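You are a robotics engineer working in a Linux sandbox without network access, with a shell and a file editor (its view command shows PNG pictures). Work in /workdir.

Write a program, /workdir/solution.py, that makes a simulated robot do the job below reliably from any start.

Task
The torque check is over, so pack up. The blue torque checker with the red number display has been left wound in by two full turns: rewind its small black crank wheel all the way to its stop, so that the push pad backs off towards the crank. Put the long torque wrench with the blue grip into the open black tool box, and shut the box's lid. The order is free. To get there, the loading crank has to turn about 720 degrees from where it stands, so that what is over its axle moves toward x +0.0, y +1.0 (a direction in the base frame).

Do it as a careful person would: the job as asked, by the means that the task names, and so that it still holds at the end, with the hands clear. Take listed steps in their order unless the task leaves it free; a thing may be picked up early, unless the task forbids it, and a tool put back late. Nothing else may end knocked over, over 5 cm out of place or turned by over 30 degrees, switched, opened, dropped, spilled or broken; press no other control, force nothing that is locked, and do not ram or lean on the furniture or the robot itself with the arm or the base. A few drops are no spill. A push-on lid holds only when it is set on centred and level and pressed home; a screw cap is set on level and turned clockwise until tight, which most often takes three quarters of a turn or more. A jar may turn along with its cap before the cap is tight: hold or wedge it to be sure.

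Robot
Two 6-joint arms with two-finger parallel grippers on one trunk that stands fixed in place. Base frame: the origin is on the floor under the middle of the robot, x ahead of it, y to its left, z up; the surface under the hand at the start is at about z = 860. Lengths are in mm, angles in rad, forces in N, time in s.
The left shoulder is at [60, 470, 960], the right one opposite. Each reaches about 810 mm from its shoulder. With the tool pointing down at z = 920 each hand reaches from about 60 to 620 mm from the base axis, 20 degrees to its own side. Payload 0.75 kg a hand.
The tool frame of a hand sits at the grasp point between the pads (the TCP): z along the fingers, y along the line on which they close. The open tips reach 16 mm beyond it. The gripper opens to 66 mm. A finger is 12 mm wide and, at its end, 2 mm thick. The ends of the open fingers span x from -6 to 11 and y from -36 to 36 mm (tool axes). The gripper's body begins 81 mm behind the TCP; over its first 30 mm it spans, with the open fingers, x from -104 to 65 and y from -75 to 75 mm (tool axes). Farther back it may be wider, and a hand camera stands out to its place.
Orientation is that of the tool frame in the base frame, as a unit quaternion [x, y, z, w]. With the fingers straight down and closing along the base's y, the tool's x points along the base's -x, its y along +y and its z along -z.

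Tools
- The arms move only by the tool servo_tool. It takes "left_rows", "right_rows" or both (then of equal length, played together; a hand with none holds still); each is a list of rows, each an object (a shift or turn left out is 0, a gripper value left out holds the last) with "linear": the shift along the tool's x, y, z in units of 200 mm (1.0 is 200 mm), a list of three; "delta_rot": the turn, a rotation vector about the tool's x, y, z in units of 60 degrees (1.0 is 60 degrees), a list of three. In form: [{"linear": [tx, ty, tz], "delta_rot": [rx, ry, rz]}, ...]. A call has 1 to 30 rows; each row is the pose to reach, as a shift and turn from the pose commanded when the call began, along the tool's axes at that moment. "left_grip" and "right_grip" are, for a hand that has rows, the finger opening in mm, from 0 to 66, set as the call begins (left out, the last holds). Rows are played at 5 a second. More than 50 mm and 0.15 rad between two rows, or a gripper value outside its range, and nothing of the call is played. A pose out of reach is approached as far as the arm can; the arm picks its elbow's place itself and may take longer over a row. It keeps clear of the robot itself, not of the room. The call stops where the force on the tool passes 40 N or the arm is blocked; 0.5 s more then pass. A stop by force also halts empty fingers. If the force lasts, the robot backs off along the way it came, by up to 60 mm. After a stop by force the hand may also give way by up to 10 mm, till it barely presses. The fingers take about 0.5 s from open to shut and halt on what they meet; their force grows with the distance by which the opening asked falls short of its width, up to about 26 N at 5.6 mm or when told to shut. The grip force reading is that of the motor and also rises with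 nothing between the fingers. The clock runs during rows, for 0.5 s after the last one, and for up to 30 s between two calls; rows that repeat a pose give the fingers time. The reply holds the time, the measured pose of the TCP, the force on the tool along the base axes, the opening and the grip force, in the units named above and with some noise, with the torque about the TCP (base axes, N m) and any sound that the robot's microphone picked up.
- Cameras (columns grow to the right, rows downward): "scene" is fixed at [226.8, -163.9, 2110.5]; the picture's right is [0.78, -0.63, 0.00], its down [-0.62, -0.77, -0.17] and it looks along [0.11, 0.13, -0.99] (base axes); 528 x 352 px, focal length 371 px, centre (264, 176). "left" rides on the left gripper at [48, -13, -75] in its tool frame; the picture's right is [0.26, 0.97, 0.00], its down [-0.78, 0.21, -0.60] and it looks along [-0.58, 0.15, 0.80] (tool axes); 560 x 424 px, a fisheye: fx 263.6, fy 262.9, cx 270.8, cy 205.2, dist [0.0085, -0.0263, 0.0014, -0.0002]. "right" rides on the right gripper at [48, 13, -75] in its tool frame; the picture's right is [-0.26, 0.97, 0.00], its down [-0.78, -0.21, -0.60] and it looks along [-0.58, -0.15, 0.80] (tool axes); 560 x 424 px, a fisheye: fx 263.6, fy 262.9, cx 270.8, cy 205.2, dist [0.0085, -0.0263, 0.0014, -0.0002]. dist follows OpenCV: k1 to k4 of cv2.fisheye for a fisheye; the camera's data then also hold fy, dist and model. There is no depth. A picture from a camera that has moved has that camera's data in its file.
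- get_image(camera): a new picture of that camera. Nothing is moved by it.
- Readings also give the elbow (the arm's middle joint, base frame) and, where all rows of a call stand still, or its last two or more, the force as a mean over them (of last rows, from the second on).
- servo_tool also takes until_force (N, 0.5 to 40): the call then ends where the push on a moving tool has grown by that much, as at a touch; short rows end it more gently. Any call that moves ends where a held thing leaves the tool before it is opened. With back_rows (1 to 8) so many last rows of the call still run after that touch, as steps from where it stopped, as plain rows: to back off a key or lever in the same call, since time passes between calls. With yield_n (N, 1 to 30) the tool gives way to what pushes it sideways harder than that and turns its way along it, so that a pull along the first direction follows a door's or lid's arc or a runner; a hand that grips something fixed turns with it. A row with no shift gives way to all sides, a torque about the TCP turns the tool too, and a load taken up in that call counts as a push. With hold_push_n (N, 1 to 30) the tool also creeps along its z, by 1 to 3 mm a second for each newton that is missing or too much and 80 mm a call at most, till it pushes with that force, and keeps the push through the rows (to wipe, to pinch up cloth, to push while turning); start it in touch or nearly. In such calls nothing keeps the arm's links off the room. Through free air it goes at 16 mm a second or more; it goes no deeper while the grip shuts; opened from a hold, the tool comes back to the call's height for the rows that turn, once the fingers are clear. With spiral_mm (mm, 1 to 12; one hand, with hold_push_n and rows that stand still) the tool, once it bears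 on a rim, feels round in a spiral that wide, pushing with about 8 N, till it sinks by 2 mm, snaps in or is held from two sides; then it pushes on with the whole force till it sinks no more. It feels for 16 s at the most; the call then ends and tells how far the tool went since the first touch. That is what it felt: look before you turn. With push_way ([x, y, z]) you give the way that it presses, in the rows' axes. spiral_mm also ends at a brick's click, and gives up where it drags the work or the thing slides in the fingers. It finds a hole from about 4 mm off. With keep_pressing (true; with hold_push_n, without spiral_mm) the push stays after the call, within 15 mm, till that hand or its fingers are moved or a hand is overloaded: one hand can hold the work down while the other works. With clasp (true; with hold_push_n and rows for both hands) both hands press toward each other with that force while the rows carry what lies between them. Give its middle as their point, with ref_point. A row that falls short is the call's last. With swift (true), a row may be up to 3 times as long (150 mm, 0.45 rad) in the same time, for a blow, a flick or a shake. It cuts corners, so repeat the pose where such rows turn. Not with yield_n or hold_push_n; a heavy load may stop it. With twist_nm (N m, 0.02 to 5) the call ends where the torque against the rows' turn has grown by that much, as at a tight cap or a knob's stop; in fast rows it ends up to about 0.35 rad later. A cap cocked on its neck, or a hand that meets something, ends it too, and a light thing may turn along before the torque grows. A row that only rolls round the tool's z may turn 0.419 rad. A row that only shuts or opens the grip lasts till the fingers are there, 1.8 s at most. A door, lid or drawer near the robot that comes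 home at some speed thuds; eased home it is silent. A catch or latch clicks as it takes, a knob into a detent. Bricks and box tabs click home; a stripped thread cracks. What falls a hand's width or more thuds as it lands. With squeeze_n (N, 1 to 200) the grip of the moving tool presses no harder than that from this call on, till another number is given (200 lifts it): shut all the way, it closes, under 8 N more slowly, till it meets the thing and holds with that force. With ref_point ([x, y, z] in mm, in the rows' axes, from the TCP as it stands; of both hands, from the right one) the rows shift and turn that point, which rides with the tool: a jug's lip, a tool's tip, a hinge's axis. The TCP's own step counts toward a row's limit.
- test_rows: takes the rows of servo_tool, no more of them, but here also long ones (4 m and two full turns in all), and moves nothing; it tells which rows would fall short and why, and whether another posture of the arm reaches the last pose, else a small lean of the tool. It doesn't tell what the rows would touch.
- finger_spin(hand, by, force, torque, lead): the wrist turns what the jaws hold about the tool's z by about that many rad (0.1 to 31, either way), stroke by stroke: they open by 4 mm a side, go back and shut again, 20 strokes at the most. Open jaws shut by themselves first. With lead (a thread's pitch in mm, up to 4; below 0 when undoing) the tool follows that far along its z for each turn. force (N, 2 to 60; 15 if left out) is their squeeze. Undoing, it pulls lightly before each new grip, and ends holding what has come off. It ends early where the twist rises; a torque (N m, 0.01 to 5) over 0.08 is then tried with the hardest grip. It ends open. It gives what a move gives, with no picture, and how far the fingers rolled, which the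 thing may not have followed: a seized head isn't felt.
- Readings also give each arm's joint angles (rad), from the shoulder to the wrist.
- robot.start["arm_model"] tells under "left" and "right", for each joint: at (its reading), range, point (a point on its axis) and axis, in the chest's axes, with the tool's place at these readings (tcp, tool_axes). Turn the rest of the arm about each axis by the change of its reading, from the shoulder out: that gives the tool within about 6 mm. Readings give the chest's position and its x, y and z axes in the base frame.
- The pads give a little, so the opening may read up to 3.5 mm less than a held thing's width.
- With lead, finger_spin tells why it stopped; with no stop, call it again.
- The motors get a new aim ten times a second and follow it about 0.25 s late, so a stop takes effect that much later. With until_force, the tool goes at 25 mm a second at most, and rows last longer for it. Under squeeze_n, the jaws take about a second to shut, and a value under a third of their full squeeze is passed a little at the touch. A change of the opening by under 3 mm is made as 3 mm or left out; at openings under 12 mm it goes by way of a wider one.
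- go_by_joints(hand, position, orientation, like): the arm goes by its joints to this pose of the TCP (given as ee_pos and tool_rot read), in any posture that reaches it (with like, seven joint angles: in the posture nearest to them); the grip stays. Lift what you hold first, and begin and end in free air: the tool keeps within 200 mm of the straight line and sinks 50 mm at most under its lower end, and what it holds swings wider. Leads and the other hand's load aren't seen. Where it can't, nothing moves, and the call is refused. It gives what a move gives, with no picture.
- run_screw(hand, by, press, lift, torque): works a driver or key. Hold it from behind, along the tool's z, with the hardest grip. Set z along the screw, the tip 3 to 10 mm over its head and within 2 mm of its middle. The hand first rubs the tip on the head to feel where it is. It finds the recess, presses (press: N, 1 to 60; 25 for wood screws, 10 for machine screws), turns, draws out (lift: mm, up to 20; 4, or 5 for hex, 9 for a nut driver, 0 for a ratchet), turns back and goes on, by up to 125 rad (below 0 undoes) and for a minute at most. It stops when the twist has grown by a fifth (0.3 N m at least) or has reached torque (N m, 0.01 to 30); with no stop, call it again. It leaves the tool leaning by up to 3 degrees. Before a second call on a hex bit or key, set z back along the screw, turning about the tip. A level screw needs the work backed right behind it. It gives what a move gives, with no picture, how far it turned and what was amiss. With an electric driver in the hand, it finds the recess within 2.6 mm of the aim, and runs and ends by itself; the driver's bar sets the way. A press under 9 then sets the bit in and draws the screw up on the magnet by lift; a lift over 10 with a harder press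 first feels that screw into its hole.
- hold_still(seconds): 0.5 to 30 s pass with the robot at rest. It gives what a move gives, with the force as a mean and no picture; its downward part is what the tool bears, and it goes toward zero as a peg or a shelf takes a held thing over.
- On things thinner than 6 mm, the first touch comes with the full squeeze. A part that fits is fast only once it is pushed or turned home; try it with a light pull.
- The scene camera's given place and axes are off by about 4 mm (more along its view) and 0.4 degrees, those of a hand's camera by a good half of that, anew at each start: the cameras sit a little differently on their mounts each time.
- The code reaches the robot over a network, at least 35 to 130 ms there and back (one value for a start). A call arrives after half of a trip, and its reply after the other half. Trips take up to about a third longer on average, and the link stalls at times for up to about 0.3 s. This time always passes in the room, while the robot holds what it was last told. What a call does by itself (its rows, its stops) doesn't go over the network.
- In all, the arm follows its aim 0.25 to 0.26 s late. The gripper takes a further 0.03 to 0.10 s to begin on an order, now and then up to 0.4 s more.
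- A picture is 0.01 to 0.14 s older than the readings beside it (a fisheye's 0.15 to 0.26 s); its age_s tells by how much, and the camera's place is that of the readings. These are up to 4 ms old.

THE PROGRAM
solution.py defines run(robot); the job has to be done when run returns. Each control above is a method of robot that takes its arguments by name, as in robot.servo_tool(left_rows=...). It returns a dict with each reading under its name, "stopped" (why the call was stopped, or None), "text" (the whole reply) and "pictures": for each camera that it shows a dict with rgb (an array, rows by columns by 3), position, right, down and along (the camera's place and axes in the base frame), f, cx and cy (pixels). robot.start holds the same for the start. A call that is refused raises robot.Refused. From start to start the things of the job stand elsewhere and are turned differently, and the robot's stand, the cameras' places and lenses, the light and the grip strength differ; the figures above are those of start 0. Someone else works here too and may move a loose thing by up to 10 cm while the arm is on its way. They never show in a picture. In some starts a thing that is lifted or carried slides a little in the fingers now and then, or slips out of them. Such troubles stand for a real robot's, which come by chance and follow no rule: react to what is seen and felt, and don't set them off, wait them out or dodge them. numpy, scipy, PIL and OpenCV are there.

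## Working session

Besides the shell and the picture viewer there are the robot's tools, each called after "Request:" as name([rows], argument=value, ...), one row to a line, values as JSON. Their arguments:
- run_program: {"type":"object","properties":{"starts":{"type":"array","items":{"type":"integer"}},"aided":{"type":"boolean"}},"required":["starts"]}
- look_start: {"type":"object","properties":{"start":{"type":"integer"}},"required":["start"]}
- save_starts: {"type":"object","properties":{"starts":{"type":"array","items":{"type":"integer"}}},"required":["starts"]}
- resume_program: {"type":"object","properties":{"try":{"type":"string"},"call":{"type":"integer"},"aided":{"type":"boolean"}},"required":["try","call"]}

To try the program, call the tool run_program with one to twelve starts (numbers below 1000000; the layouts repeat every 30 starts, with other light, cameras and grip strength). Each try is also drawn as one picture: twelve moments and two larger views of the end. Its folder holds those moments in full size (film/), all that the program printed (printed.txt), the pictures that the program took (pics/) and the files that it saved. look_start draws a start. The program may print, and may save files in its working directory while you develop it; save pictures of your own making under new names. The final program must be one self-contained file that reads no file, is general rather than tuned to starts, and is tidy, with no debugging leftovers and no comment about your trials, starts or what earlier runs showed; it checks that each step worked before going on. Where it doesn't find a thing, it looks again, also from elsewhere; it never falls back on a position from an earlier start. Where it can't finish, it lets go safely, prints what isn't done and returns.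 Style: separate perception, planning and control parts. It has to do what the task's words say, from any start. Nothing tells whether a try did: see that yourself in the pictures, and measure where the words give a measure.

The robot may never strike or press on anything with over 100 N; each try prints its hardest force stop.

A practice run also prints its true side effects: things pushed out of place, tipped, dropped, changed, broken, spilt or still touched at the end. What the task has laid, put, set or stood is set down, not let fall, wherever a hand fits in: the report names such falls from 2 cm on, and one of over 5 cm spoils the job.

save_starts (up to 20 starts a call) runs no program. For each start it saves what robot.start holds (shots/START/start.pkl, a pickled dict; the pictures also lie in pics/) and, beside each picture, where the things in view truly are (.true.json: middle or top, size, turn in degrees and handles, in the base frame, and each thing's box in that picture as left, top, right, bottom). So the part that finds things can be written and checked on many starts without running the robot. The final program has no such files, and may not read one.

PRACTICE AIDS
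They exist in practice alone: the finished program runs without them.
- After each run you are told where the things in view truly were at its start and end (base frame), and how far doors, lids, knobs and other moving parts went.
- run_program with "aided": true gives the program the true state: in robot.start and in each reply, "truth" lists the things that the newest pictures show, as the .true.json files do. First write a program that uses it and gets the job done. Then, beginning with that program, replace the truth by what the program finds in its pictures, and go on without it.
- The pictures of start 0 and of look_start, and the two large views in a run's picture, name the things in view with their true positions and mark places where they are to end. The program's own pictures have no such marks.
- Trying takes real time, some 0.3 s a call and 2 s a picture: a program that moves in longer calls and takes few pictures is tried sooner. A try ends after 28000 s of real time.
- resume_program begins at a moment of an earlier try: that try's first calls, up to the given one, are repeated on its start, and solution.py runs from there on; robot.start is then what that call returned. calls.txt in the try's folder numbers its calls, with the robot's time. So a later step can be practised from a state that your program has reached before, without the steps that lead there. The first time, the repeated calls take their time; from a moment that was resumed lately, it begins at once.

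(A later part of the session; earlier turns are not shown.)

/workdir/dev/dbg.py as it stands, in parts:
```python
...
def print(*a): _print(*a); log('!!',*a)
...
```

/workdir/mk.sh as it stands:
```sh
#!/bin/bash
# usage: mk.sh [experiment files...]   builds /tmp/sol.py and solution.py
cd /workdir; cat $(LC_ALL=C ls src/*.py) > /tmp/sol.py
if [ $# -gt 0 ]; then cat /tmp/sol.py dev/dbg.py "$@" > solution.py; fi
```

```bash
cd /workdir; cat src/cd_finders.py src/d_planning.py
```

```text
# ---- finding things with the scene camera ----------------------------------------------

BENCH_X, BENCH_Y = (200, 760), (-700, 700)


def bench_guesses(view, layer, probes, suits, step, step_turn):
    """The places and headings (x, y, heading) on the bench where a layer's values at the probe points suit."""
    cells, guesses = lattice(np.arange(*BENCH_X, step), np.arange(*BENCH_Y, step), [0]), []
    for yaw in np.arange(0, 2 * np.pi, step_turn):
        values = view.look_up(layer, cells[:, None] + probes @ turn(Z, yaw).T)
        guesses.append(cells[suits(values)] + yaw * Z)
    return np.vstack(guesses)


def grey_layer(view):
    return (view.shades[COOL] > -1.5) & (view.shades[COOL] < 0.8)


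def find_box(view, lid_angles, last=None):
    """The box with its lid near one of the angles, or None. It is first sought where it was last seen."""
    model, spread, step, step_turn = BoxModel(), (12, 12, 0.08, 0.1), 18, rad(7.5)
    if last is not None:
        fit = best_fit(view, model, [(*last.pose[:2, 3], heading(last.pose), lid) for lid in lid_angles], spread)
        if fit.quality > 0.45:
            return model.thing(fit.values)
    probes = lattice((-130, 0, 130), (-50, 50), [BENCH + 80])
    places = bench_guesses(view, grey_layer(view), probes, lambda grey: grey.mean(1) > 0.8, step, step_turn)
    guesses = [guess for lid in lid_angles for guess in
               likely_guesses(view, model, np.insert(places, 3, lid, 1), (step, step, step_turn, 1), 4)]
    fit = best_fit(view, model, guesses, spread)
    return model.thing(fit.values) if fit.quality > 0.3 else None


def find_checker(view, around):
    model, step, step_turn, height = CheckerModel(around), 14, rad(6), BENCH + Checker.AXLE_HEIGHT
    probes = lattice((60, 190), (-90, -45, 45, 90), [height + Checker.PLATE[-1]])
    places = bench_guesses(view, view.shades[BLUE] > 1, probes, lambda blue: blue.mean(1) > 0.3, step, step_turn)
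    guesses = likely_guesses(view, model, np.insert(places, 2, height, 1), (step, step, 1, step_turn), 6)
    fit = best_fit(view, model, guesses, (10, 10, 0, 0.06))
    return model.thing(fit.values) if fit.quality > 0.3 else None


def find_wrench(view, box, around, last=None):
    """The wrench lying on the bench or in the box, or None. A hand may hide its grip, so `last` gives guesses too."""
    step, step_turn, height = 7, rad(6), BENCH + Wrench.RADIUS
    on_grip, beside_grip = [(90, 0), (140, 0)], [(90, -32), (90, 32), (140, -32), (140, 32), (35, 0), (195, 0)]
    places = bench_guesses(view, view.shades[BLUE], np.insert(on_grip + beside_grip, 2, height, 1),
                           lambda blue: blue[:, :2].max(1) > 2 * blue[:, 2:].max(1) + 0.6, step, step_turn)
    if last is not None:
        slid = carry(last.pose, np.outer(np.arange(-105, 106, step), X))
        places = np.vstack([places, np.insert(slid[:, :2], 2, heading(last.pose), 1)])
    guesses = np.insert(places, [2, 3], (height, 0), 1)
    inside, fits = box.holds(guesses[:, :3]), []
    for chrome, some in ((COOL, guesses[~inside]), (LIGHT, guesses[inside] + (0, 0, box.FLOOR, 0, 0))):
        model = WrenchModel(chrome, around + box.solids())
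        fits.append(best_fit(view, model, likely_guesses(view, model, some, (step, step, 1, step_turn, 1), 5),
                             (8, 8, 0, 0.08, 0)))
    fit = max(fits, key=lambda fit: fit.merit)
    return model.thing(fit.values) if fit.quality > 0.35 and fit.weight > 25 else None


def find_clutter(view, known):
    """Blocks around the small grey things on the bench that are none of the known solids."""
    step, height = 6, 66
    xs, ys = np.arange(*BENCH_X, step), np.arange(*BENCH_Y, step)
    cells = lattice(xs, ys, [BENCH + height / 2])
    grown = [(pose, half + 14) for pose, half in known]
    grey = view.look_up(grey_layer(view), cells) & ~crosses(view.pose[:3, 3], cells, grown, view.robot_spheres)
    grey = cv2.morphologyEx(np.uint8(grey).reshape(len(xs), len(ys)), cv2.MORPH_OPEN, np.ones((5, 5)))
    clutter = []
    for border in cv2.findContours(grey, cv2.RETR_EXTERNAL, cv2.CHAIN_APPROX_SIMPLE)[0]:
        middle, size, degrees = cv2.minAreaRect(np.float32(border[:, 0, ::-1] * step + (xs[0], ys[0])))
        if max(size) < 220:
            x, y = np.divide(size, 2)
            clutter += blocks(flat_pose(*middle, BENCH, rad(degrees)), (-x, x, -y, y, 0, height))
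    return clutter


# ---- close looks with a hand's camera --------------------------------------------------

def sight_crank(view, tool, checker, around):
    """The checker where the arm's readings would have it, and its crank's angle; or None."""
    model, errors = Askew(CheckerModel(around), tool), rad(np.arange(-15, 16, 3))
    guesses, ray = [], unit(checker.pose[:3, 3] - view.pose[:3, 3])
    for farther in (-14, 0, 14):
        turned = lattice(*(checker.pose[:3, 3] + farther * ray)[:, None], [heading(checker.pose)], errors, errors, errors)
        guesses += likely_guesses(view, model, turned, (1, 1, 1, 1, *[rad(3)] * 3), 2)
    fit = best_fit(view, model, guesses, (8, 8, 8, 0, 0.04, 0.04, 0.04))
    if fit.quality < 0.4:
        return None
    return CheckerModel.thing(fit.values[:-3]), peg_angle(view, model.poses(fit.values)[0])


def peg_angle(view, pose):
    """The crank's angle at which the peg covers the most chrome, which is neither wood nor dark."""
    chrome = np.clip(np.minimum(view.shades[COOL] + 1.3, view.shades[LIGHT] - 9), -1, 1) * (view.shades[BLUE] < 2)
    ring = turn(X, np.arange(12) * np.pi / 6) @ Z * (Checker.PEG_RADIUS - 1)
    corners = np.vstack([Checker.peg(0, x) + ring for x in Checker.PEG_SPAN])
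    angles, covered = rad(np.arange(0, 360, 2)), []
    for peg in carry(np.linalg.inv(view.pose) @ pose @ frame(rotation=turn(-X, angles)), corners):
        hull = cv2.convexHull(np.int32(np.column_stack(view.pixels(peg)) + 0.5))
        covered.append(chrome[cv2.fillConvexPoly(np.zeros(chrome.shape, np.uint8), hull, 1) > 0].sum())
    return wrap(angles[np.argmax(covered)])


def sight_lying_wrench(view, wrench, chrome):
    """The wrench moved sideways and turned to where the arm's readings would have it; None if it is not near."""
    model, offsets, turns = WrenchModel(chrome, base=wrench.pose), np.arange(-36, 37, 6), rad(np.arange(-12, 13, 3))
    guesses = likely_guesses(view, model, lattice(offsets, offsets, [0], turns, turns[1::3]), (6, 6, 1, rad(3), 1), 4)
    fit = best_fit(view, model, guesses, (8, 8, 0, 0.05, 0.06))
    return model.thing(fit.values * (0, 1, 0, 1, 0)) if fit.quality > 0.3 and fit.weight > 25 else None


def held_wrench_slide(view, wrench, around):
    """How far along its shaft the carried wrench is from where it is expected; 0 if that can't be seen."""
    model = WrenchModel(LIGHT, around, wrench.pose)
    guesses = lattice(np.arange(-48, 49, 4), np.arange(-24, 25, 4), [0], rad(np.arange(-10, 11, 2)), [0])
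    fit = best_fit(view, model, likely_guesses(view, model, guesses, (4, 4, 1, rad(2), 1), 3), (6, 6, 0, 0.03, 0))
    return fit.values[0] if fit.quality > 0.35 and fit.weight > 20 else 0.0
# ======================================================================================
# Planning
# ======================================================================================

class Kinematics:
    """An arm's six joints: waist, shoulder, elbow, forearm roll, wrist bend, tool roll.

    Only postures with the elbow up and a positive wrist bend are used, so a pose has one solution.
    """
    TOOL = np.column_stack([-Z, Y, X])
    LEAST_BEND = 0.2

    def __init__(self, model, chest):
        shoulder, elbow, wrist = (np.array(model["point"][i]) for i in (1, 3, 5))
        self.shoulder = shoulder + chest
        self.upper, self.fore = np.linalg.norm(elbow - shoulder), np.linalg.norm(wrist - elbow)
        self.hand = np.linalg.norm(model["tcp"] - wrist)
        self.crook = np.arctan2((elbow - shoulder)[0], (elbow - shoulder)[2]) - model["at"][1]
        self.low, self.high = np.array(model["range"])[[0, 1, 3, 4, 5, 6]].T
        self.low[4] = self.LEAST_BEND

    def links(self, q):
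        """Elbow position(s) and tool pose(s) for joint angles (..., 6)."""
        waist = turn(Z, q[..., 0])
        elbow = self.shoulder + (waist @ turn(Y, q[..., 1] + self.crook))[..., 2] * self.upper
        forearm = waist @ turn(Y, q[..., 1] + q[..., 2] - np.pi / 2)
        hand = forearm @ turn(X, q[..., 3]) @ turn(Y, q[..., 4]) @ turn(X, q[..., 5])
        return elbow, frame(elbow + forearm[..., 0] * self.fore + hand[..., 0] * self.hand, hand @ self.TOOL)

    def pose(self, q):
        return self.links(q)[1]

    def joints(self, pose):
        """Joint angles for tool pose(s); the arm is stretched out towards what it cannot reach."""
        wrist = pose[..., :3, 3] - pose[..., :3, 2] * self.hand - self.shoulder
        out, up = np.hypot(wrist[..., 0], wrist[..., 1]), wrist[..., 2]
        span = np.hypot(out, up)
        waist = np.arctan2(wrist[..., 1], wrist[..., 0])
        spread = (self.upper ** 2 + span ** 2 - self.fore ** 2) / (2 * self.upper * span)
        lean = np.arctan2(out, up) - np.arccos(np.clip(spread, -1, 1))
        dip = -np.arctan2(up - self.upper * np.cos(lean), out - self.upper * np.sin(lean))
        m = np.swapaxes(turn(Z, waist) @ turn(Y, dip), -1, -2) @ pose[..., :3, :3] @ self.TOOL.T
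        return np.stack([waist, lean - self.crook, dip - lean + self.crook + np.pi / 2,
                         np.arctan2(m[..., 1, 0], -m[..., 2, 0]), np.arccos(np.clip(m[..., 0, 0], -1, 1)),
                         np.arctan2(m[..., 0, 1], m[..., 0, 2])], -1)

    def elbow_bend(self, q):
        return q[..., 2] - self.crook

    def slack(self, q):
        """How far the joints are from their limits, and the elbow from being straight."""
        to_limits = np.minimum(q - self.low, self.high - q).min(-1)
        return np.minimum(to_limits, 0.5 * (self.elbow_bend(q) - 0.35))


TIP = 16.0


BODY_SPHERES = np.array(
    [(x, y, -92, 15) for x in (-8, 10) for y in np.linspace(-61, 61, 6)]
    + [(x, y, z, r) for x, z, r in ((53, -86, 14), (-72, -122, 20), (-96, -116, 20)) for y in (-11, 11)]
    + [(-45, 0, -128, 14), (-5, 0, -120, 28), (0, 0, -157, 35), (0, 0, -197, 38)])


def finger_spheres(opening):
    """Spheres (x, y, z, radius) that cover the fingers, in the tool frame, from the tips back."""
    finger = (3, 2, 12, 4), (5, 4, 5, 5), (7, 7, -3, 7), (11, 12, -20, 9), (15, 16, -38, 12), (17, 18, -58, 12)
    return np.array([(i * x, j * (opening / 2 + y), z, r) for x, y, z, r in finger for i in (-1, 1) for j in (-1, 1)])


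def hand_spheres(opening, tips):
    fingers = finger_spheres(opening)
    return np.vstack([fingers if tips else fingers[-8:], BODY_SPHERES])


def wrench_spheres(in_hand):
    """Spheres that cover a wrench whose pose in the tool frame is `in_hand`."""
    points = carry(in_hand, np.outer(np.linspace(-152, 152, 11), X))
    return np.column_stack([points, np.full(len(points), 16.0)])


def arm_spheres(kin, q, hand):
    """Centres (..., n, 3) and radii of the spheres that cover an arm with its hand."""
    elbow, tool = kin.links(q)
    wrist = tool[..., :3, 3] - tool[..., :3, 2] * kin.hand
    fore, upper = np.linspace(0.13, 1, 8)[:, None], np.linspace(0.15, 0.6, 4)[:, None]
    centres = [carry(tool, hand[:, :3]), wrist[..., None, :] * (1 - fore) + elbow[..., None, :] * fore,
               elbow[..., None, :] * (1 - upper) + kin.shoulder * upper]
    return np.concatenate(centres, -2), np.concatenate([hand[:, 3], [36, 34, 30, 26, 26, 26, 32, 42], [38] * 4])


def arm_solids(kin, q):
    """A resting arm as an obstacle for the other one."""
    elbow, tool = kin.links(q)
    wrist = tool[:3, 3] - tool[:3, 2] * kin.hand
    solids = blocks(tool, (-115, 65, -75, 75, -235, -75), (-30, 30, -62, 62, -75, TIP))
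    for start, end in ((kin.shoulder - 100 * Z, kin.shoulder), (kin.shoulder, elbow), (elbow, wrist)):
        along = Rotation.align_vectors([end - start], [X])[0].as_matrix()
        solids += blocks(frame(start, along), (-35, np.linalg.norm(end - start) + 35, -38, 38, -38, 38))
    return solids


def clearance(kin, q, hand, solids):
    """Least distance between the arm at joint angles (..., 6) and the solids."""
    centres, radii = arm_spheres(kin, q, hand)
    flat = centres.reshape(-1, 3).astype(np.float32)
    least = np.full(len(flat), np.inf, np.float32)
    for pose, half in solids:
        pose = pose.astype(np.float32)
        beyond = np.maximum(np.abs((flat - pose[:3, 3]) @ pose[:3, :3]) - half.astype(np.float32), 0)
        least = np.minimum(least, np.einsum("ij,ij->i", beyond, beyond))
    return (np.sqrt(least).reshape(centres.shape[:-1]) - radii).min(-1)


def room(kin, poses, hand, solids):
    """Rates paths (n, k, 4, 4) by their least clearance, less a charge near the joints' limits.

    `solids` holds one list of obstacles for each of the k steps. Paths that can't be followed get -inf.
    """
    q = kin.joints(poses)
    slack = kin.slack(q).min(-1)
    usable = (slack > 0.03) & (np.abs(np.diff(q, axis=1)).max((1, 2), initial=0) < 1.0)
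    rating = np.full(len(poses), -np.inf)
    if usable.any():
        gaps = np.min([clearance(kin, q[usable, k], hand, around) for k, around in enumerate(solids)], 0)
        rating[usable] = np.minimum(gaps, 28) - 80 * np.maximum(0.22 - slack[usable], 0)
    return rating


SWAY = np.array([1, 1, 1, 0.5, 0.5, 0.4])


def joint_line(start, end, step=0.05):
    return np.linspace(start, end, 2 + int((np.abs(end - start) * SWAY).max() / step))[1:]


def plan_route(kin, start, goal, hand, solids):
    """Joint angles along a way through free air, found by growing random trees from both ends."""
    rng = np.random.default_rng(0)
    ends = np.array([start, goal])
    end_gaps = clearance(kin, ends, hand, solids)
    least_slack = min(0.12, kin.slack(ends).min() - 0.01)

    def free(q, wanted):
        needed = np.minimum(wanted, (end_gaps - 3 + 60 * (np.abs(q[:, None] - ends) * SWAY).max(-1)).min(-1))
        return (clearance(kin, q, hand, solids) >= needed) & (kin.slack(q) >= least_slack)

    def grow(tree, target, wanted):
        """Extends a tree (a list of ways from its root) towards the target and returns the new way."""
        way = tree[np.argmin(np.linalg.norm((np.array([way[-1] for way in tree]) - target) * SWAY, axis=1))]
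        line = joint_line(way[-1], target)
        for q in line[np.cumprod(free(line, wanted)) > 0]:
            way = way + [q]
            tree.append(way)
        return way

    def straightened(way, wanted):
        route, here = [], 0
        while here < len(way) - 1:
            there = next((k for k in range(len(way) - 1, here + 1, -1)
                          if free(joint_line(way[here], way[k]), wanted).all()), here + 1)
            route += list(joint_line(way[here], way[there]))
            here = there
        return route

    for wanted in (35, 22, 10):
        between = kin.pose(start + rng.uniform(-0.1, 1.1, (600, 1)) * (goal - start))
        spread = np.linspace(0.3, 1.3, 600)[:, None]
        targets = kin.joints(frame(between[:, :3, 3] + spread * rng.normal((-30, 0, 40), (110, 110, 70), (600, 3)),
                                   spin(spread * rng.normal(0, (0.2, 0.2, 0.6), (600, 3))) @ between[:, :3, :3]))
        trees = [[start]], [[goal]]
        for k, target in enumerate([goal, *targets[free(targets, wanted)]]):
            one = grow(trees[k % 2], target, wanted)
            other = grow(trees[1 - k % 2], one[-1], wanted)
            if np.allclose(one[-1], other[-1]):
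                way = (one + other[::-1])[::1 if k % 2 == 0 else -1]
                back = straightened([start, *straightened(way, wanted)][::-1], wanted)
                return np.array([goal, *back][-2::-1])
    raise Trouble("there is no free way for the arm")
```

```bash
cd /workdir; cat src/e_plan_jobs.py dev/dbg.py dev/offl.py mont.py
```

```text
# ---- the wrench ----------------------------------------------------------------------

PICK_OPENING, DROP_OPENING = 50.0, 30.0
LOOK_HEIGHT, OVER_RIM = 110.0, 45.0


def wrench_grasp(flip, pitch, roll):
    """Tool pose(s) in the frame of a lying wrench, the fingers across its shaft where it balances."""
    rotation = turn(X, roll) @ turn(Y, pitch) @ turn(Z, flip) @ POINTING_DOWN
    return frame(Wrench.BALANCE * X - rotation[..., 2] * (TIP - 12), rotation)


def rising(poses, heights):
    """Paths (n, k, 4, 4) that go straight up from the poses."""
    return shifted(poses[:, None], np.outer(heights, Z))


def unrolled(in_hand):
    """The held wrench's pose in the tool frame, rolled about its shaft so that the hand is above it."""
    shaft = unit(in_hand[:3, 0] * (1, 0, 1))
    upright = np.column_stack([shaft, Y, np.cross(shaft, Y)])
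    return frame(in_hand[:3, 3], upright if upright[2, 2] < 0 else upright * (1, -1, -1))


def plan_placing(kin, box, in_hand, solids, start):
    """The rating and the tool's path of the best way to lower a held wrench to the box's floor.

    It comes in tipped and levels out inside, which leaves more room at its ends and shortens the reach.
    """
    end, nearer, across, roll, tip = lattice((0, np.pi), (0, 10), (-24, -12, 0, 12, 24), rad([-12, -6, 0, 6, 12]),
                                             rad([-30, -22, -14, 14, 22, 30])).T
    rest, half = box.FLOOR + Wrench.RADIUS, Wrench.HALF_LENGTH
    low_end_inset, low_end_height, part = np.array([(22, box.RIM + OVER_RIM, 1), (22, box.RIM - 25, 1), (8, rest + 45, 0.8),
                                                    (0, rest + 30, 0.3), (0, rest + 25, 0), (0, rest, 0)]).T
    tips = np.outer(tip, part)
    along = np.sign(tip)[:, None] * (nearer[:, None] + half - low_end_inset - half * np.cos(tips))
    middles = np.broadcast_arrays(along, across[:, None], low_end_height + half * np.abs(np.sin(tips)))
    attitudes = turn(Y, tips) @ (turn(Z, end) @ turn(X, roll))[:, None]
    paths = box.pose @ frame(np.stack(middles, -1), attitudes) @ np.linalg.inv(unrolled(in_hand))
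    rating = room(kin, paths, hand_spheres(DROP_OPENING, tips=False), [solids] * len(part))
    rating -= 0.3 * nearer + 0.05 * np.abs(across) + 8 * np.abs(roll) + 10 * (np.abs(tip) - rad(14))
    rating -= 0.7 * np.abs(kin.joints(paths[:, 0]) - start)[:, 3:].sum(-1)
    return rating.max(), paths[np.argmax(rating)]


def rated_grasps(kin, wrench, solids):
    """The arm's grasps of a lying wrench, each as (rating, tool pose in the wrench's frame, joints when lifted)."""
    rolls, hand = rad(np.arange(-28, 29, 7)), hand_spheres(PICK_OPENING, tips=False)
    for flip, pitch in lattice((0, np.pi), rad(np.arange(-40, 41, 8))):
        grasps = wrench_grasp(flip, pitch, rolls)
        paths = rising(wrench.pose @ grasps, (0, 40, LOOK_HEIGHT))
        rating = room(kin, paths, hand, [solids] * 3) - 22 * np.abs(rolls)
        best = np.argmax(rating)
        if rating[best] > -5:
            lifted = kin.joints(paths[best, -1])
            yield rating[best] - 9 * abs(pitch) - 0.7 * abs(lifted[5]) - 0.5 * flip, grasps[best], lifted


def plan_pick(kins, wrench, box, solids):
    """The rating, arm and grasp that best suit taking the wrench from where it lies to the box."""
    plans = [(-np.inf, None, None)]
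    for side, kin in kins.items():
        for picking, grasp, lifted in rated_grasps(kin, wrench, solids[side]):
            placing, _ = plan_placing(kin, box, np.linalg.inv(grasp), solids[side], lifted)
            plans.append((0.6 * min(picking, placing) + 0.2 * (picking + placing), side, grasp))
    return max(plans, key=lambda plan: plan[0])


# ---- the lid -------------------------------------------------------------------------

LID_GAP, LID_FALLS_FROM, LID_TIPPED = 30.0, rad(70), rad(48)


def resting_on_lid(spots, rotations):
    """Tool poses in the lid's frame at which the shut fingers, turned as given, bear on its top at the spots."""
    poses = frame(spots - TIP * rotations[..., 2], rotations)
    fingers = finger_spheres(0)
    x, y, z = np.moveaxis(carry(poses, fingers[:, :3]), -1, 0)
    beside = np.maximum(np.maximum(Box.LID_FRONT - y, np.abs(x) - Box.HALF_LENGTH), 0)
    below = np.where(beside < fingers[:, 3], np.sqrt(np.abs(fingers[:, 3] ** 2 - beside ** 2)) - z, -np.inf)
    return shifted(poses, (Box.LID_TOP + below.max(-1))[..., None] * Z)


def hand_attitudes(tilts):
    """Rotations of a hand that is tilted from pointing down, to all sides and rolled all ways, and their tilts."""
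    tilt, bearing, roll = lattice(rad(tilts), rad(np.arange(0, 360, 20)), rad(np.arange(0, 360, 45))).T
    return turn(Z, bearing) @ turn(Y, tilt) @ turn(Z, roll - bearing) @ POINTING_DOWN, tilt


def lid_stroke(box, spot, rotations, angles):
    """Paths that start clear of the lid and bear on a spot of its top at each angle; the hand keeps its attitude."""
    lids = box.lid_pose(angles)
    holds = resting_on_lid(spot, np.swapaxes(lids[:, :3, :3], 1, 2) @ rotations[:, None])
    return np.concatenate([lids[0] @ shifted(holds[:, :1], LID_GAP * Z), lids @ holds], 1)


def plan_tipping(kins, joints, box, solids):
    """The rating, arm and path that best tip the lid forward from behind, till its weight takes it down."""
    angles = np.linspace(box.lid, min(box.lid - 0.2, LID_TIPPED), 6)
    rotations, tilt = hand_attitudes(np.arange(0, 121, 15))
    swept = [replace(box, lid=angle).solids()[Box.BODY_SOLIDS:] for angle in np.linspace(0, angles[-1], 5)]
    plans = []
    for side, kin in kins.items():
        around = [solids[side] + replace(box, lid=angle).solids() + (sum(swept, []) if angle < LID_FALLS_FROM else [])
                  for angle in (box.lid, *angles)]
        for along, radius in lattice((-160, -110, 0, 110, 160), (150, 170)):
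            paths = lid_stroke(box, np.array([along, -radius, 0]), rotations, angles)
            rating = room(kin, paths, BODY_SPHERES, around) - 3 * tilt - 0.025 * abs(along)
            rating -= 0.7 * np.abs(kin.joints(paths[:, 0]) - joints[side])[:, 3:].sum(-1)
            rating -= 0.06 * np.linalg.norm(np.diff(paths[:, 1:, :3, 3], axis=1), axis=-1).sum(-1)
            plans.append((rating.max(), side, paths[np.argmax(rating)]))
    return max(plans, key=lambda plan: plan[0])


def plan_pressing(kins, joints, box, solids):
    """The rating, arm and path (over the lid, then on it) that best press the lid's front into its catch."""
    rotations, tilt = hand_attitudes(np.arange(0, 61, 10))
    shut, plans = replace(box, lid=0.0), []
    for side, kin in kins.items():
        for along in (-130, -65, 0, 65, 130):
            paths = lid_stroke(shut, np.array([along, Box.LID_FRONT + 30, 0]), rotations, np.zeros(1))
            paths[:, 0, 2, 3] += -Box.LID_FRONT * np.sin(box.lid)
            rating = room(kin, paths, BODY_SPHERES, [solids[side] + shut.solids()] * 2) - 14 * tilt - 0.03 * abs(along)
            rating -= 0.7 * np.abs(kin.joints(paths[:, 0]) - joints[side])[:, 3:].sum(-1)
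            plans.append((rating.max(), side, paths[np.argmax(rating)]))
    return max(plans, key=lambda plan: plan[0])


# ---- the crank -----------------------------------------------------------------------

GRIP_AT, LOOK_DEPTH = -43.0, -75.0


def peg_hold(checker, attitude, angle, depth):
    """Tool pose(s) with the peg `depth` in from the fingertips; `attitude` is the hand's rotation in the checker's frame."""
    inward = unit(attitude[..., 2] * (0, 1, 1))
    return checker.pose @ frame(Checker.peg(angle, GRIP_AT) + inward * (np.asarray(depth) - TIP)[..., None], attitude)


def plan_cranking(kins, checker, solids):
    """The rating, arm and attitude that best take the peg round; leaning keeps the fingertips off the bench."""
    lean, pitch, flip = lattice(rad(np.arange(20, 56, 5)), rad([0, 10, 20, 30]), (0, np.pi)).T
    attitudes = turn(X, -lean) @ turn(Y, -pitch) @ turn(Z, flip) @ POINTING_DOWN
    angles = rad(np.r_[0, np.arange(0, 360, 30)])
    paths = peg_hold(checker, attitudes[:, None], angles, np.r_[LOOK_DEPTH, np.full(12, 20.0)])
    plans = []
    for side, kin in kins.items():
        hand = np.vstack([BODY_SPHERES, finger_spheres(24)[-4:]])
        rating = room(kin, paths, hand, [solids[side] + checker.solids(with_crank=False)] * len(angles))
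        rating -= 25 * np.abs(lean - rad(35)) + 20 * np.abs(pitch - rad(10)) + 3 * flip
        plans.append((rating.max(), side, attitudes[np.argmax(rating)]))
    return max(plans, key=lambda plan: plan[0])


# ---------------- development logging (not part of the final program) ----------------
import sys, traceback
np.set_printoptions(precision=1,suppress=True,linewidth=250)
_LOG=open('log.txt','w')
def log(*a): print(*a,file=_LOG,flush=True)
KNOWN={}; NCALL=[0]
def _note(rep):
    t=rep.get('truth')
    if t:
        if isinstance(t,dict): t=t.get('things',t)
        KNOWN.update({x['name']:x for x in t})
def _state(arm):
    if not KNOWN: return ''
    w=KNOWN.get('torque wrench'); b=KNOWN.get('tool box'); l=KNOWN.get('tool box lid'); c=KNOWN.get('loading crank')
    s=''
    if w: s+=' W%s %.0f/%.0f'%([int(v) for v in w['centre']],w['yaw'],w['tilt'])
    if b: s+=' B%s %.0f L%.1f'%([int(v) for v in b['centre'][:2]],b['yaw'],l['now'] if l else -1)
    if c and arm.side=='left' and np.linalg.norm(arm.pose[:3,3]-c['pivot'])<150: s=' C%.1f peg%s'%(720-c['now'],carry(np.linalg.inv(arm.pose),np.array(c['handles'],float))[0])
    return s
_p=Arm._play
def _play(self,commands,**o):
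    r=_p(self,commands,**o); _note(self.reading); R=self.reading
    st=[f.name for f in traceback.extract_stack()[:-1] if f.name not in('run','_run','carry_out','work','attempt','follow','<module>','_run_code','_run_module_code','run_path','main')][-3:]
    ex=[l for l in R['text'].split('\n') if not l.startswith(('left','right','chest','time_s','stops so far'))]
    log('%.0f'%R['time_s'],self.side[0],'>'.join(st),len(commands),self.pose[:3,3],'o%.1f'%self.opening,'F',np.array(R[self.side+'_force']).round().astype(int),'e%.2f'%self.kin.elbow_bend(self.joints),_state(self),*[e[:90] for e in ex])
    return r
Arm._play=_play
_LAST=[None]
_bf=best_fit
def best_fit(*a):
    f=_bf(*a); _LAST.append(f); return f
def _wrap(name):
    fn=globals()[name]
    def g(*a,**k):
        del _LAST[:]; r=fn(*a,**k); fits=['w%.0f q%.2f %s'%(f.weight,f.quality,'' if f.values is None or name.startswith('find') else np.array2string(f.values,precision=2)) for f in _LAST]
        d=r
        if isinstance(r,(Box,Wrench,Checker)): d='%s %.1f %s'%(r.pose[:3,3],np.degrees(heading(r.pose)),'lid %.0f'%np.degrees(r.lid) if isinstance(r,Box) else '')
        elif name=='sight_crank' and r: d='%s a%.0f true %s'%(r[0].pose[:3,3],np.degrees(r[1]),KNOWN.get('loading crank',{}).get('pivot'))
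        elif name in('plan_pick','plan_cranking') and r[1]: d='%.0f %s z%s x%s'%(r[0],r[1],np.array2string(r[2][:3,2],precision=2),r[2][:3,0])
        elif name=='plan_placing': return r
        elif name.startswith('plan') and r[1]: d='%.0f %s %s z%s'%(r[0],r[1],r[2][[0,-1],:3,3].round().tolist(),r[2][0,:3,2])
        log('  #',name,d,*fits); return r
    globals()[name]=g
for _n in 'find_box find_checker find_wrench sight_crank sight_lying_wrench held_wrench_slide plan_pick plan_tipping plan_pressing plan_cranking'.split(): _wrap(_n)
_print=print
def print(*a): _print(*a); log('!!',*a)
_run=run
def run(robot):
    _note(robot.start); _run(robot)
import sys,pickle,json,time; sys.path.insert(0,'/tmp'); sys.path.insert(0,'/workdir/dev')
import numpy as np
from sol import *
from cam import truth_of
np.set_printoptions(precision=2,suppress=True,linewidth=220)
def things(th):
    lid=th['tool box lid']; c=np.array(th['tool box']['centre'])
    box=Box(flat_pose(c[0],c[1],BENCH,rad(th['tool box']['yaw'])),rad(lid['now']))
    w=th['torque wrench']; wr=Wrench(flat_pose(*w['centre'],rad(w['yaw'])))
    ch=Checker(frame(th['loading crank']['pivot']))
    return box,wr,ch
def start(s): return pickle.load(open(f'/workdir/shots/{s}/start.pkl','rb'))
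def kins_of(st):
    kins={s:Kinematics(st['arm_model'][s],np.array(st['chest position'])) for s in('left','right')}
    q={s:kins[s].joints(frame(st[s+'_ee_pos'],Rotation.from_quat(st[s+'_tool_rot']).as_matrix())) for s in kins}
    return kins,q
other={'left':'right','right':'left'}
import cv2
from cam import load,gamma
sys.path.insert(0,'/workdir'); from mont import mont
NOSPH=np.zeros((0,4))
def robot_spheres(st):
    kins,q=kins_of(st)
    return np.vstack([np.column_stack(arm_spheres(kins[s],q[s],hand_spheres(66,True))) for s in kins])
def overlay(view,model,values,k=2.5,size=(400,400),centre=None,g=0.7):
    poses=model.poses(np.array(values,float)); solids=model.solids(np.array(values,float)); inv=np.linalg.inv(view.pose)
    pts=[]
    for pose,o in zip(poses,model.outlines):
        o=view.unhidden(pose,o,solids)
        if not len(o): continue
        c,w=view.agreement(pose[None],o,1.2)
        p=carry(inv@pose,o['at']); R=(inv@pose)[:3,:3]; n=unit(np.cross(o['along']@R.T,p)); n*=np.where((n*(o['out']@R.T)).sum(1)<0,-1,1)[:,None]
        u=np.stack(view.pixels(p+n*o['radius'][:,None]),-1); m=w[0]>0
        pts+=list(zip(u[m],c[0][m]))
    if centre is None: a=np.array([p[0] for p in pts]); centre=(a.min(0)+a.max(0))/2
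    M=np.array([[k,0,size[0]/2-centre[0]*k],[0,k,size[1]/2-centre[1]*k]])
    im=gamma(cv2.warpAffine(np.ascontiguousarray(view.picture['rgb'][:,:,::-1]),M,size,flags=cv2.INTER_CUBIC),g)
    for u,c in pts:
        v=M@[u[0],u[1],1]; cv2.circle(im,(int(v[0]*16),int(v[1]*16)),24,(0,255,0) if c>0.3 else (0,255,255) if c>0 else (0,0,255),-1,cv2.LINE_AA,4)
    return im
def wrist_view(path,side,opening):
    p=load(path); cam=frame(p['position'],np.column_stack([p[k] for k in('right','down','along')]))
    sg=-1 if side=='left' else 1
    inT=frame((48,13*sg,-75),Rotation.from_matrix(np.column_stack([(-0.26*sg,0.97,0),(-0.78,-0.21*sg,-0.60),(-0.58,-0.15*sg,0.80)])).as_matrix())
    tool=cam@np.linalg.inv(inT); f=finger_spheres(opening)
    return View(p,np.column_stack([carry(tool,f[:,:3]),f[:,3]])),tool
import sys,cv2,numpy as np
def mont(files,cols,out,scale=1.0,labels=None):
    ims=[cv2.imread(f) if isinstance(f,str) else f for f in files]
    ims=[cv2.resize(i,None,fx=scale,fy=scale,interpolation=cv2.INTER_CUBIC if scale>1 else cv2.INTER_AREA) for i in ims]
    h=max(i.shape[0] for i in ims); w=max(i.shape[1] for i in ims)
    rows=(len(ims)+cols-1)//cols
    M=np.zeros((rows*h,cols*w,3),np.uint8)
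    for k,i in enumerate(ims):
        r,c=divmod(k,cols); M[r*h:r*h+i.shape[0],c*w:c*w+i.shape[1]]=i
        if labels: cv2.putText(M,str(labels[k]),(c*w+4,r*h+18),0,0.6,(0,255,255),2)
    cv2.imwrite(out,M)
if __name__=='__main__':
    mont(sys.argv[4:],int(sys.argv[2]),sys.argv[1],float(sys.argv[3]),[f.split('/')[-1][:-4] for f in sys.argv[4:]])
```

```bash
cd /workdir; ./mk.sh dev/none.py; python -c "import ast;ast.parse(open('solution.py').read())"; wc solution.py
```

```text
 1479  8273 70700 solution.py
```

Request:
run_program(starts=[0], aided=true)

```text
start 0: the program crashed; ended at 0 s after 1 calls; force stops 0; side effects: none; picture: runs/009_start0/film.png
truly, at the start (base frame, mm): loading crank middle [458.0, 370.0, 919.0], turned to 720.0 degrees (shut 0.0, open 1080.0); torque wrench middle [414.0, -419.0, 873.0], turned 0.0 degrees; tool box middle [447.0, -216.0, 921.0], turned -18.0 degrees; tool box lid middle [502.0, -50.0, 1077.0], turned to 105.0 degrees (shut 0.0, open 105.0); tool battery middle [500.0, -559.0, 892.0], turned -90.0 degrees; torque checker push pad middle [574.0, 370.0, 919.0], slid to -0.0 (shut 0.0, open 26.0); red rag middle [403.0, -751.0, 861.0], its own corners [[274.0, -688.0, 861.0], [336.0, -875.0, 862.0], [525.0, -813.0, 861.0], [463.0, -626.0, 861.0]], 100% lying open
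truly, at the end (base frame, mm): loading crank middle [458.0, 370.0, 919.0], turned to 720.0 degrees (shut 0.0, open 1080.0); torque wrench middle [414.0, -419.0, 873.0], turned 0.0 degrees; tool box middle [447.0, -216.0, 921.0], turned -18.0 degrees; tool box lid middle [502.0, -50.0, 1077.0], turned to 105.0 degrees (shut 0.0, open 105.0); tool battery middle [500.0, -559.0, 892.0], turned -90.0 degrees; torque checker push pad middle [574.0, 370.0, 919.0], slid to -0.0 (shut 0.0, open 26.0); red rag middle [403.0, -751.0, 861.0], its own corners [[274.0, -688.0, 861.0], [336.0, -875.0, 862.0], [525.0, -813.0, 861.0], [463.0, -626.0, 861.0]], 100% lying open
truly, parts that move: loading crank turns from 0 (shut) to 1080 (open) degrees: 720 at the start, 720 to 720 on the way, 720 at the end; tool box lid turns from 0 (shut) to 105 (open) degrees: 105 at the start, 105 to 105 on the way, 105 at the end; torque checker push pad slides from 0 (shut) to 26 (open) mm: -0 at the start, -0 to -0 on the way, -0 at the end
Traceback (most recent call last):
  File "solution.py", line 1478, in run
    _note(robot.start); _run(robot)
                        ~~~~^^^^^^^
  File "solution.py", line 1417, in run
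    place.locate_box()
    ~~~~~~~~~~~~~~~~^^
  File "solution.py", line 1132, in locate_box
    self.box = self.search("tool box", lambda view: find_box(view, lid_angles, self.box))
               ~~~~~~~~~~~^^^^^^^^^^^^^^^^^^^^^^^^^^^^^^^^^^^^^^^^^^^^^^^^^^^^^^^^^^^^^^^
  File "solution.py", line 1119, in search
    found = find(self.view("scene"))
  File "solution.py", line 1132, in <lambda>
    self.box = self.search("tool box", lambda view: find_box(view, lid_angles, self.box))
                                                    ~~~~~~~~^^^^^^^^^^^^^^^^^^^^^^^^^^^^
  File "solution.py", line 1471, in g
    log('  #',name,d,*fits); return r
    ~~~^^^^^^^^^^^^^^^^^^^^
  File "solution.py", line 1434, in log
    def log(*a): print(*a,file=_LOG,flush=True)
                 ~~~~~^^^^^^^^^^^^^^^^^^^^^^^^^
TypeError: print() got an unexpected keyword argument 'file'
```

```bash
cd /workdir; sed -i 's/^def log(\*a): print(\*a,file=_LOG,flush=True)/_print=print\ndef log(*a): _print(*a,file=_LOG,flush=True)/' dev/dbg.py; python - <<'E'
s=open('/workdir/dev/dbg.py').read()
s=s.replace("_print=print\ndef print(*a)","def print(*a)")
open('/workdir/dev/dbg.py','w').write(s)
E
grep -n _print dev/dbg.py; ./mk.sh dev/none.py
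```

```text
5:np.set_printoptions(precision=1,suppress=True,linewidth=250)
7:_print=print
8:def log(*a): _print(*a,file=_LOG,flush=True)
48:def print(*a): _print(*a); log('!!',*a)
```

Request:
run_program(starts=[0], aided=true)

```text
start 0: the program ran to its end; ended at 225 s after 162 calls; force stops 0; side effects: none; picture: runs/010_start0/film.png
truly, at the start (base frame, mm): loading crank middle [458.0, 370.0, 919.0], turned to 720.0 degrees (shut 0.0, open 1080.0); torque wrench middle [414.0, -419.0, 873.0], turned 0.0 degrees; tool box middle [447.0, -216.0, 921.0], turned -18.0 degrees; tool box lid middle [502.0, -50.0, 1077.0], turned to 105.0 degrees (shut 0.0, open 105.0); tool battery middle [500.0, -559.0, 892.0], turned -90.0 degrees; torque checker push pad middle [574.0, 370.0, 919.0], slid to -0.0 (shut 0.0, open 26.0); red rag middle [403.0, -751.0, 861.0], its own corners [[274.0, -688.0, 861.0], [336.0, -875.0, 862.0], [525.0, -813.0, 861.0], [463.0, -626.0, 861.0]], 100% lying open
truly, at the end (base frame, mm): loading crank middle [458.0, 369.0, 919.0], turned to 731.4 degrees (shut 0.0, open 1080.0); torque wrench middle [452.0, -214.0, 877.0], turned -19.0 degrees; tool box middle [447.0, -216.0, 922.0], turned -18.0 degrees; tool box lid middle [502.0, -50.0, 1077.0], turned to 105.0 degrees (shut 0.0, open 105.0); tool battery middle [500.0, -559.0, 892.0], turned -90.0 degrees; torque checker push pad middle [574.0, 370.0, 919.0], slid to -0.0 (shut 0.0, open 26.0); red rag middle [403.0, -751.0, 861.0], its own corners [[274.0, -688.0, 861.0], [336.0, -875.0, 862.0], [525.0, -813.0, 861.0], [463.0, -626.0, 861.0]], 100% lying open
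truly, parts that move: loading crank turns from 0 (shut) to 1080 (open) degrees: 720 at the start, 720 to 731.4 on the way, 731.4 at the end; tool box lid turns from 0 (shut) to 105 (open) degrees: 105 at the start, 105 to 105 on the way, 105 at the end; torque checker push pad slides from 0 (shut) to 26 (open) mm: -0 at the start, -0 to -0 on the way, -0 at the end; thirty millimetre black bolt drawer slides from 0 (shut) to 126 (open) mm: 0 at the start, 0 to 0 on the way, 0 at the end; twelve millimetre black bolt drawer slides from 0 (shut) to 126 (open) mm: 0 at the start, 0 to 0 on the way, 0 at the end; thirty-five millimetre black bolt drawer slides from 0 (shut) to 126 (open) mm: 0 at the start, 0 to 0 on the way, 0 at the end; twelve millimetre brass bolt drawer slides from 0 (shut) to 126 (open) mm: 0 at the start, 0 to 0 on the way, 0 at the end; sixteen millimetre black bolt drawer slides from 0 (shut) to 126 (open) mm: 0 at the start, 0 to 0 on the way, 0 at the end
Trouble: no hand has the room and reach to move the wrench
Trouble: no hand has the room and reach to move the wrench
Trouble: no hand has the room and reach to move the wrench
Trouble: no hand has the room and reach to move the wrench
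Trouble: the peg slipped out of the fingers
Trouble: the peg slipped out of the fingers
Trouble: the peg slipped out of the fingers
Trouble: the peg slipped out of the fingers
Trouble: the peg slipped out of the fingers
Not done: the wrench is not in the box; the lid of the box is not shut and latched; the crank is not wound back to its stop
```

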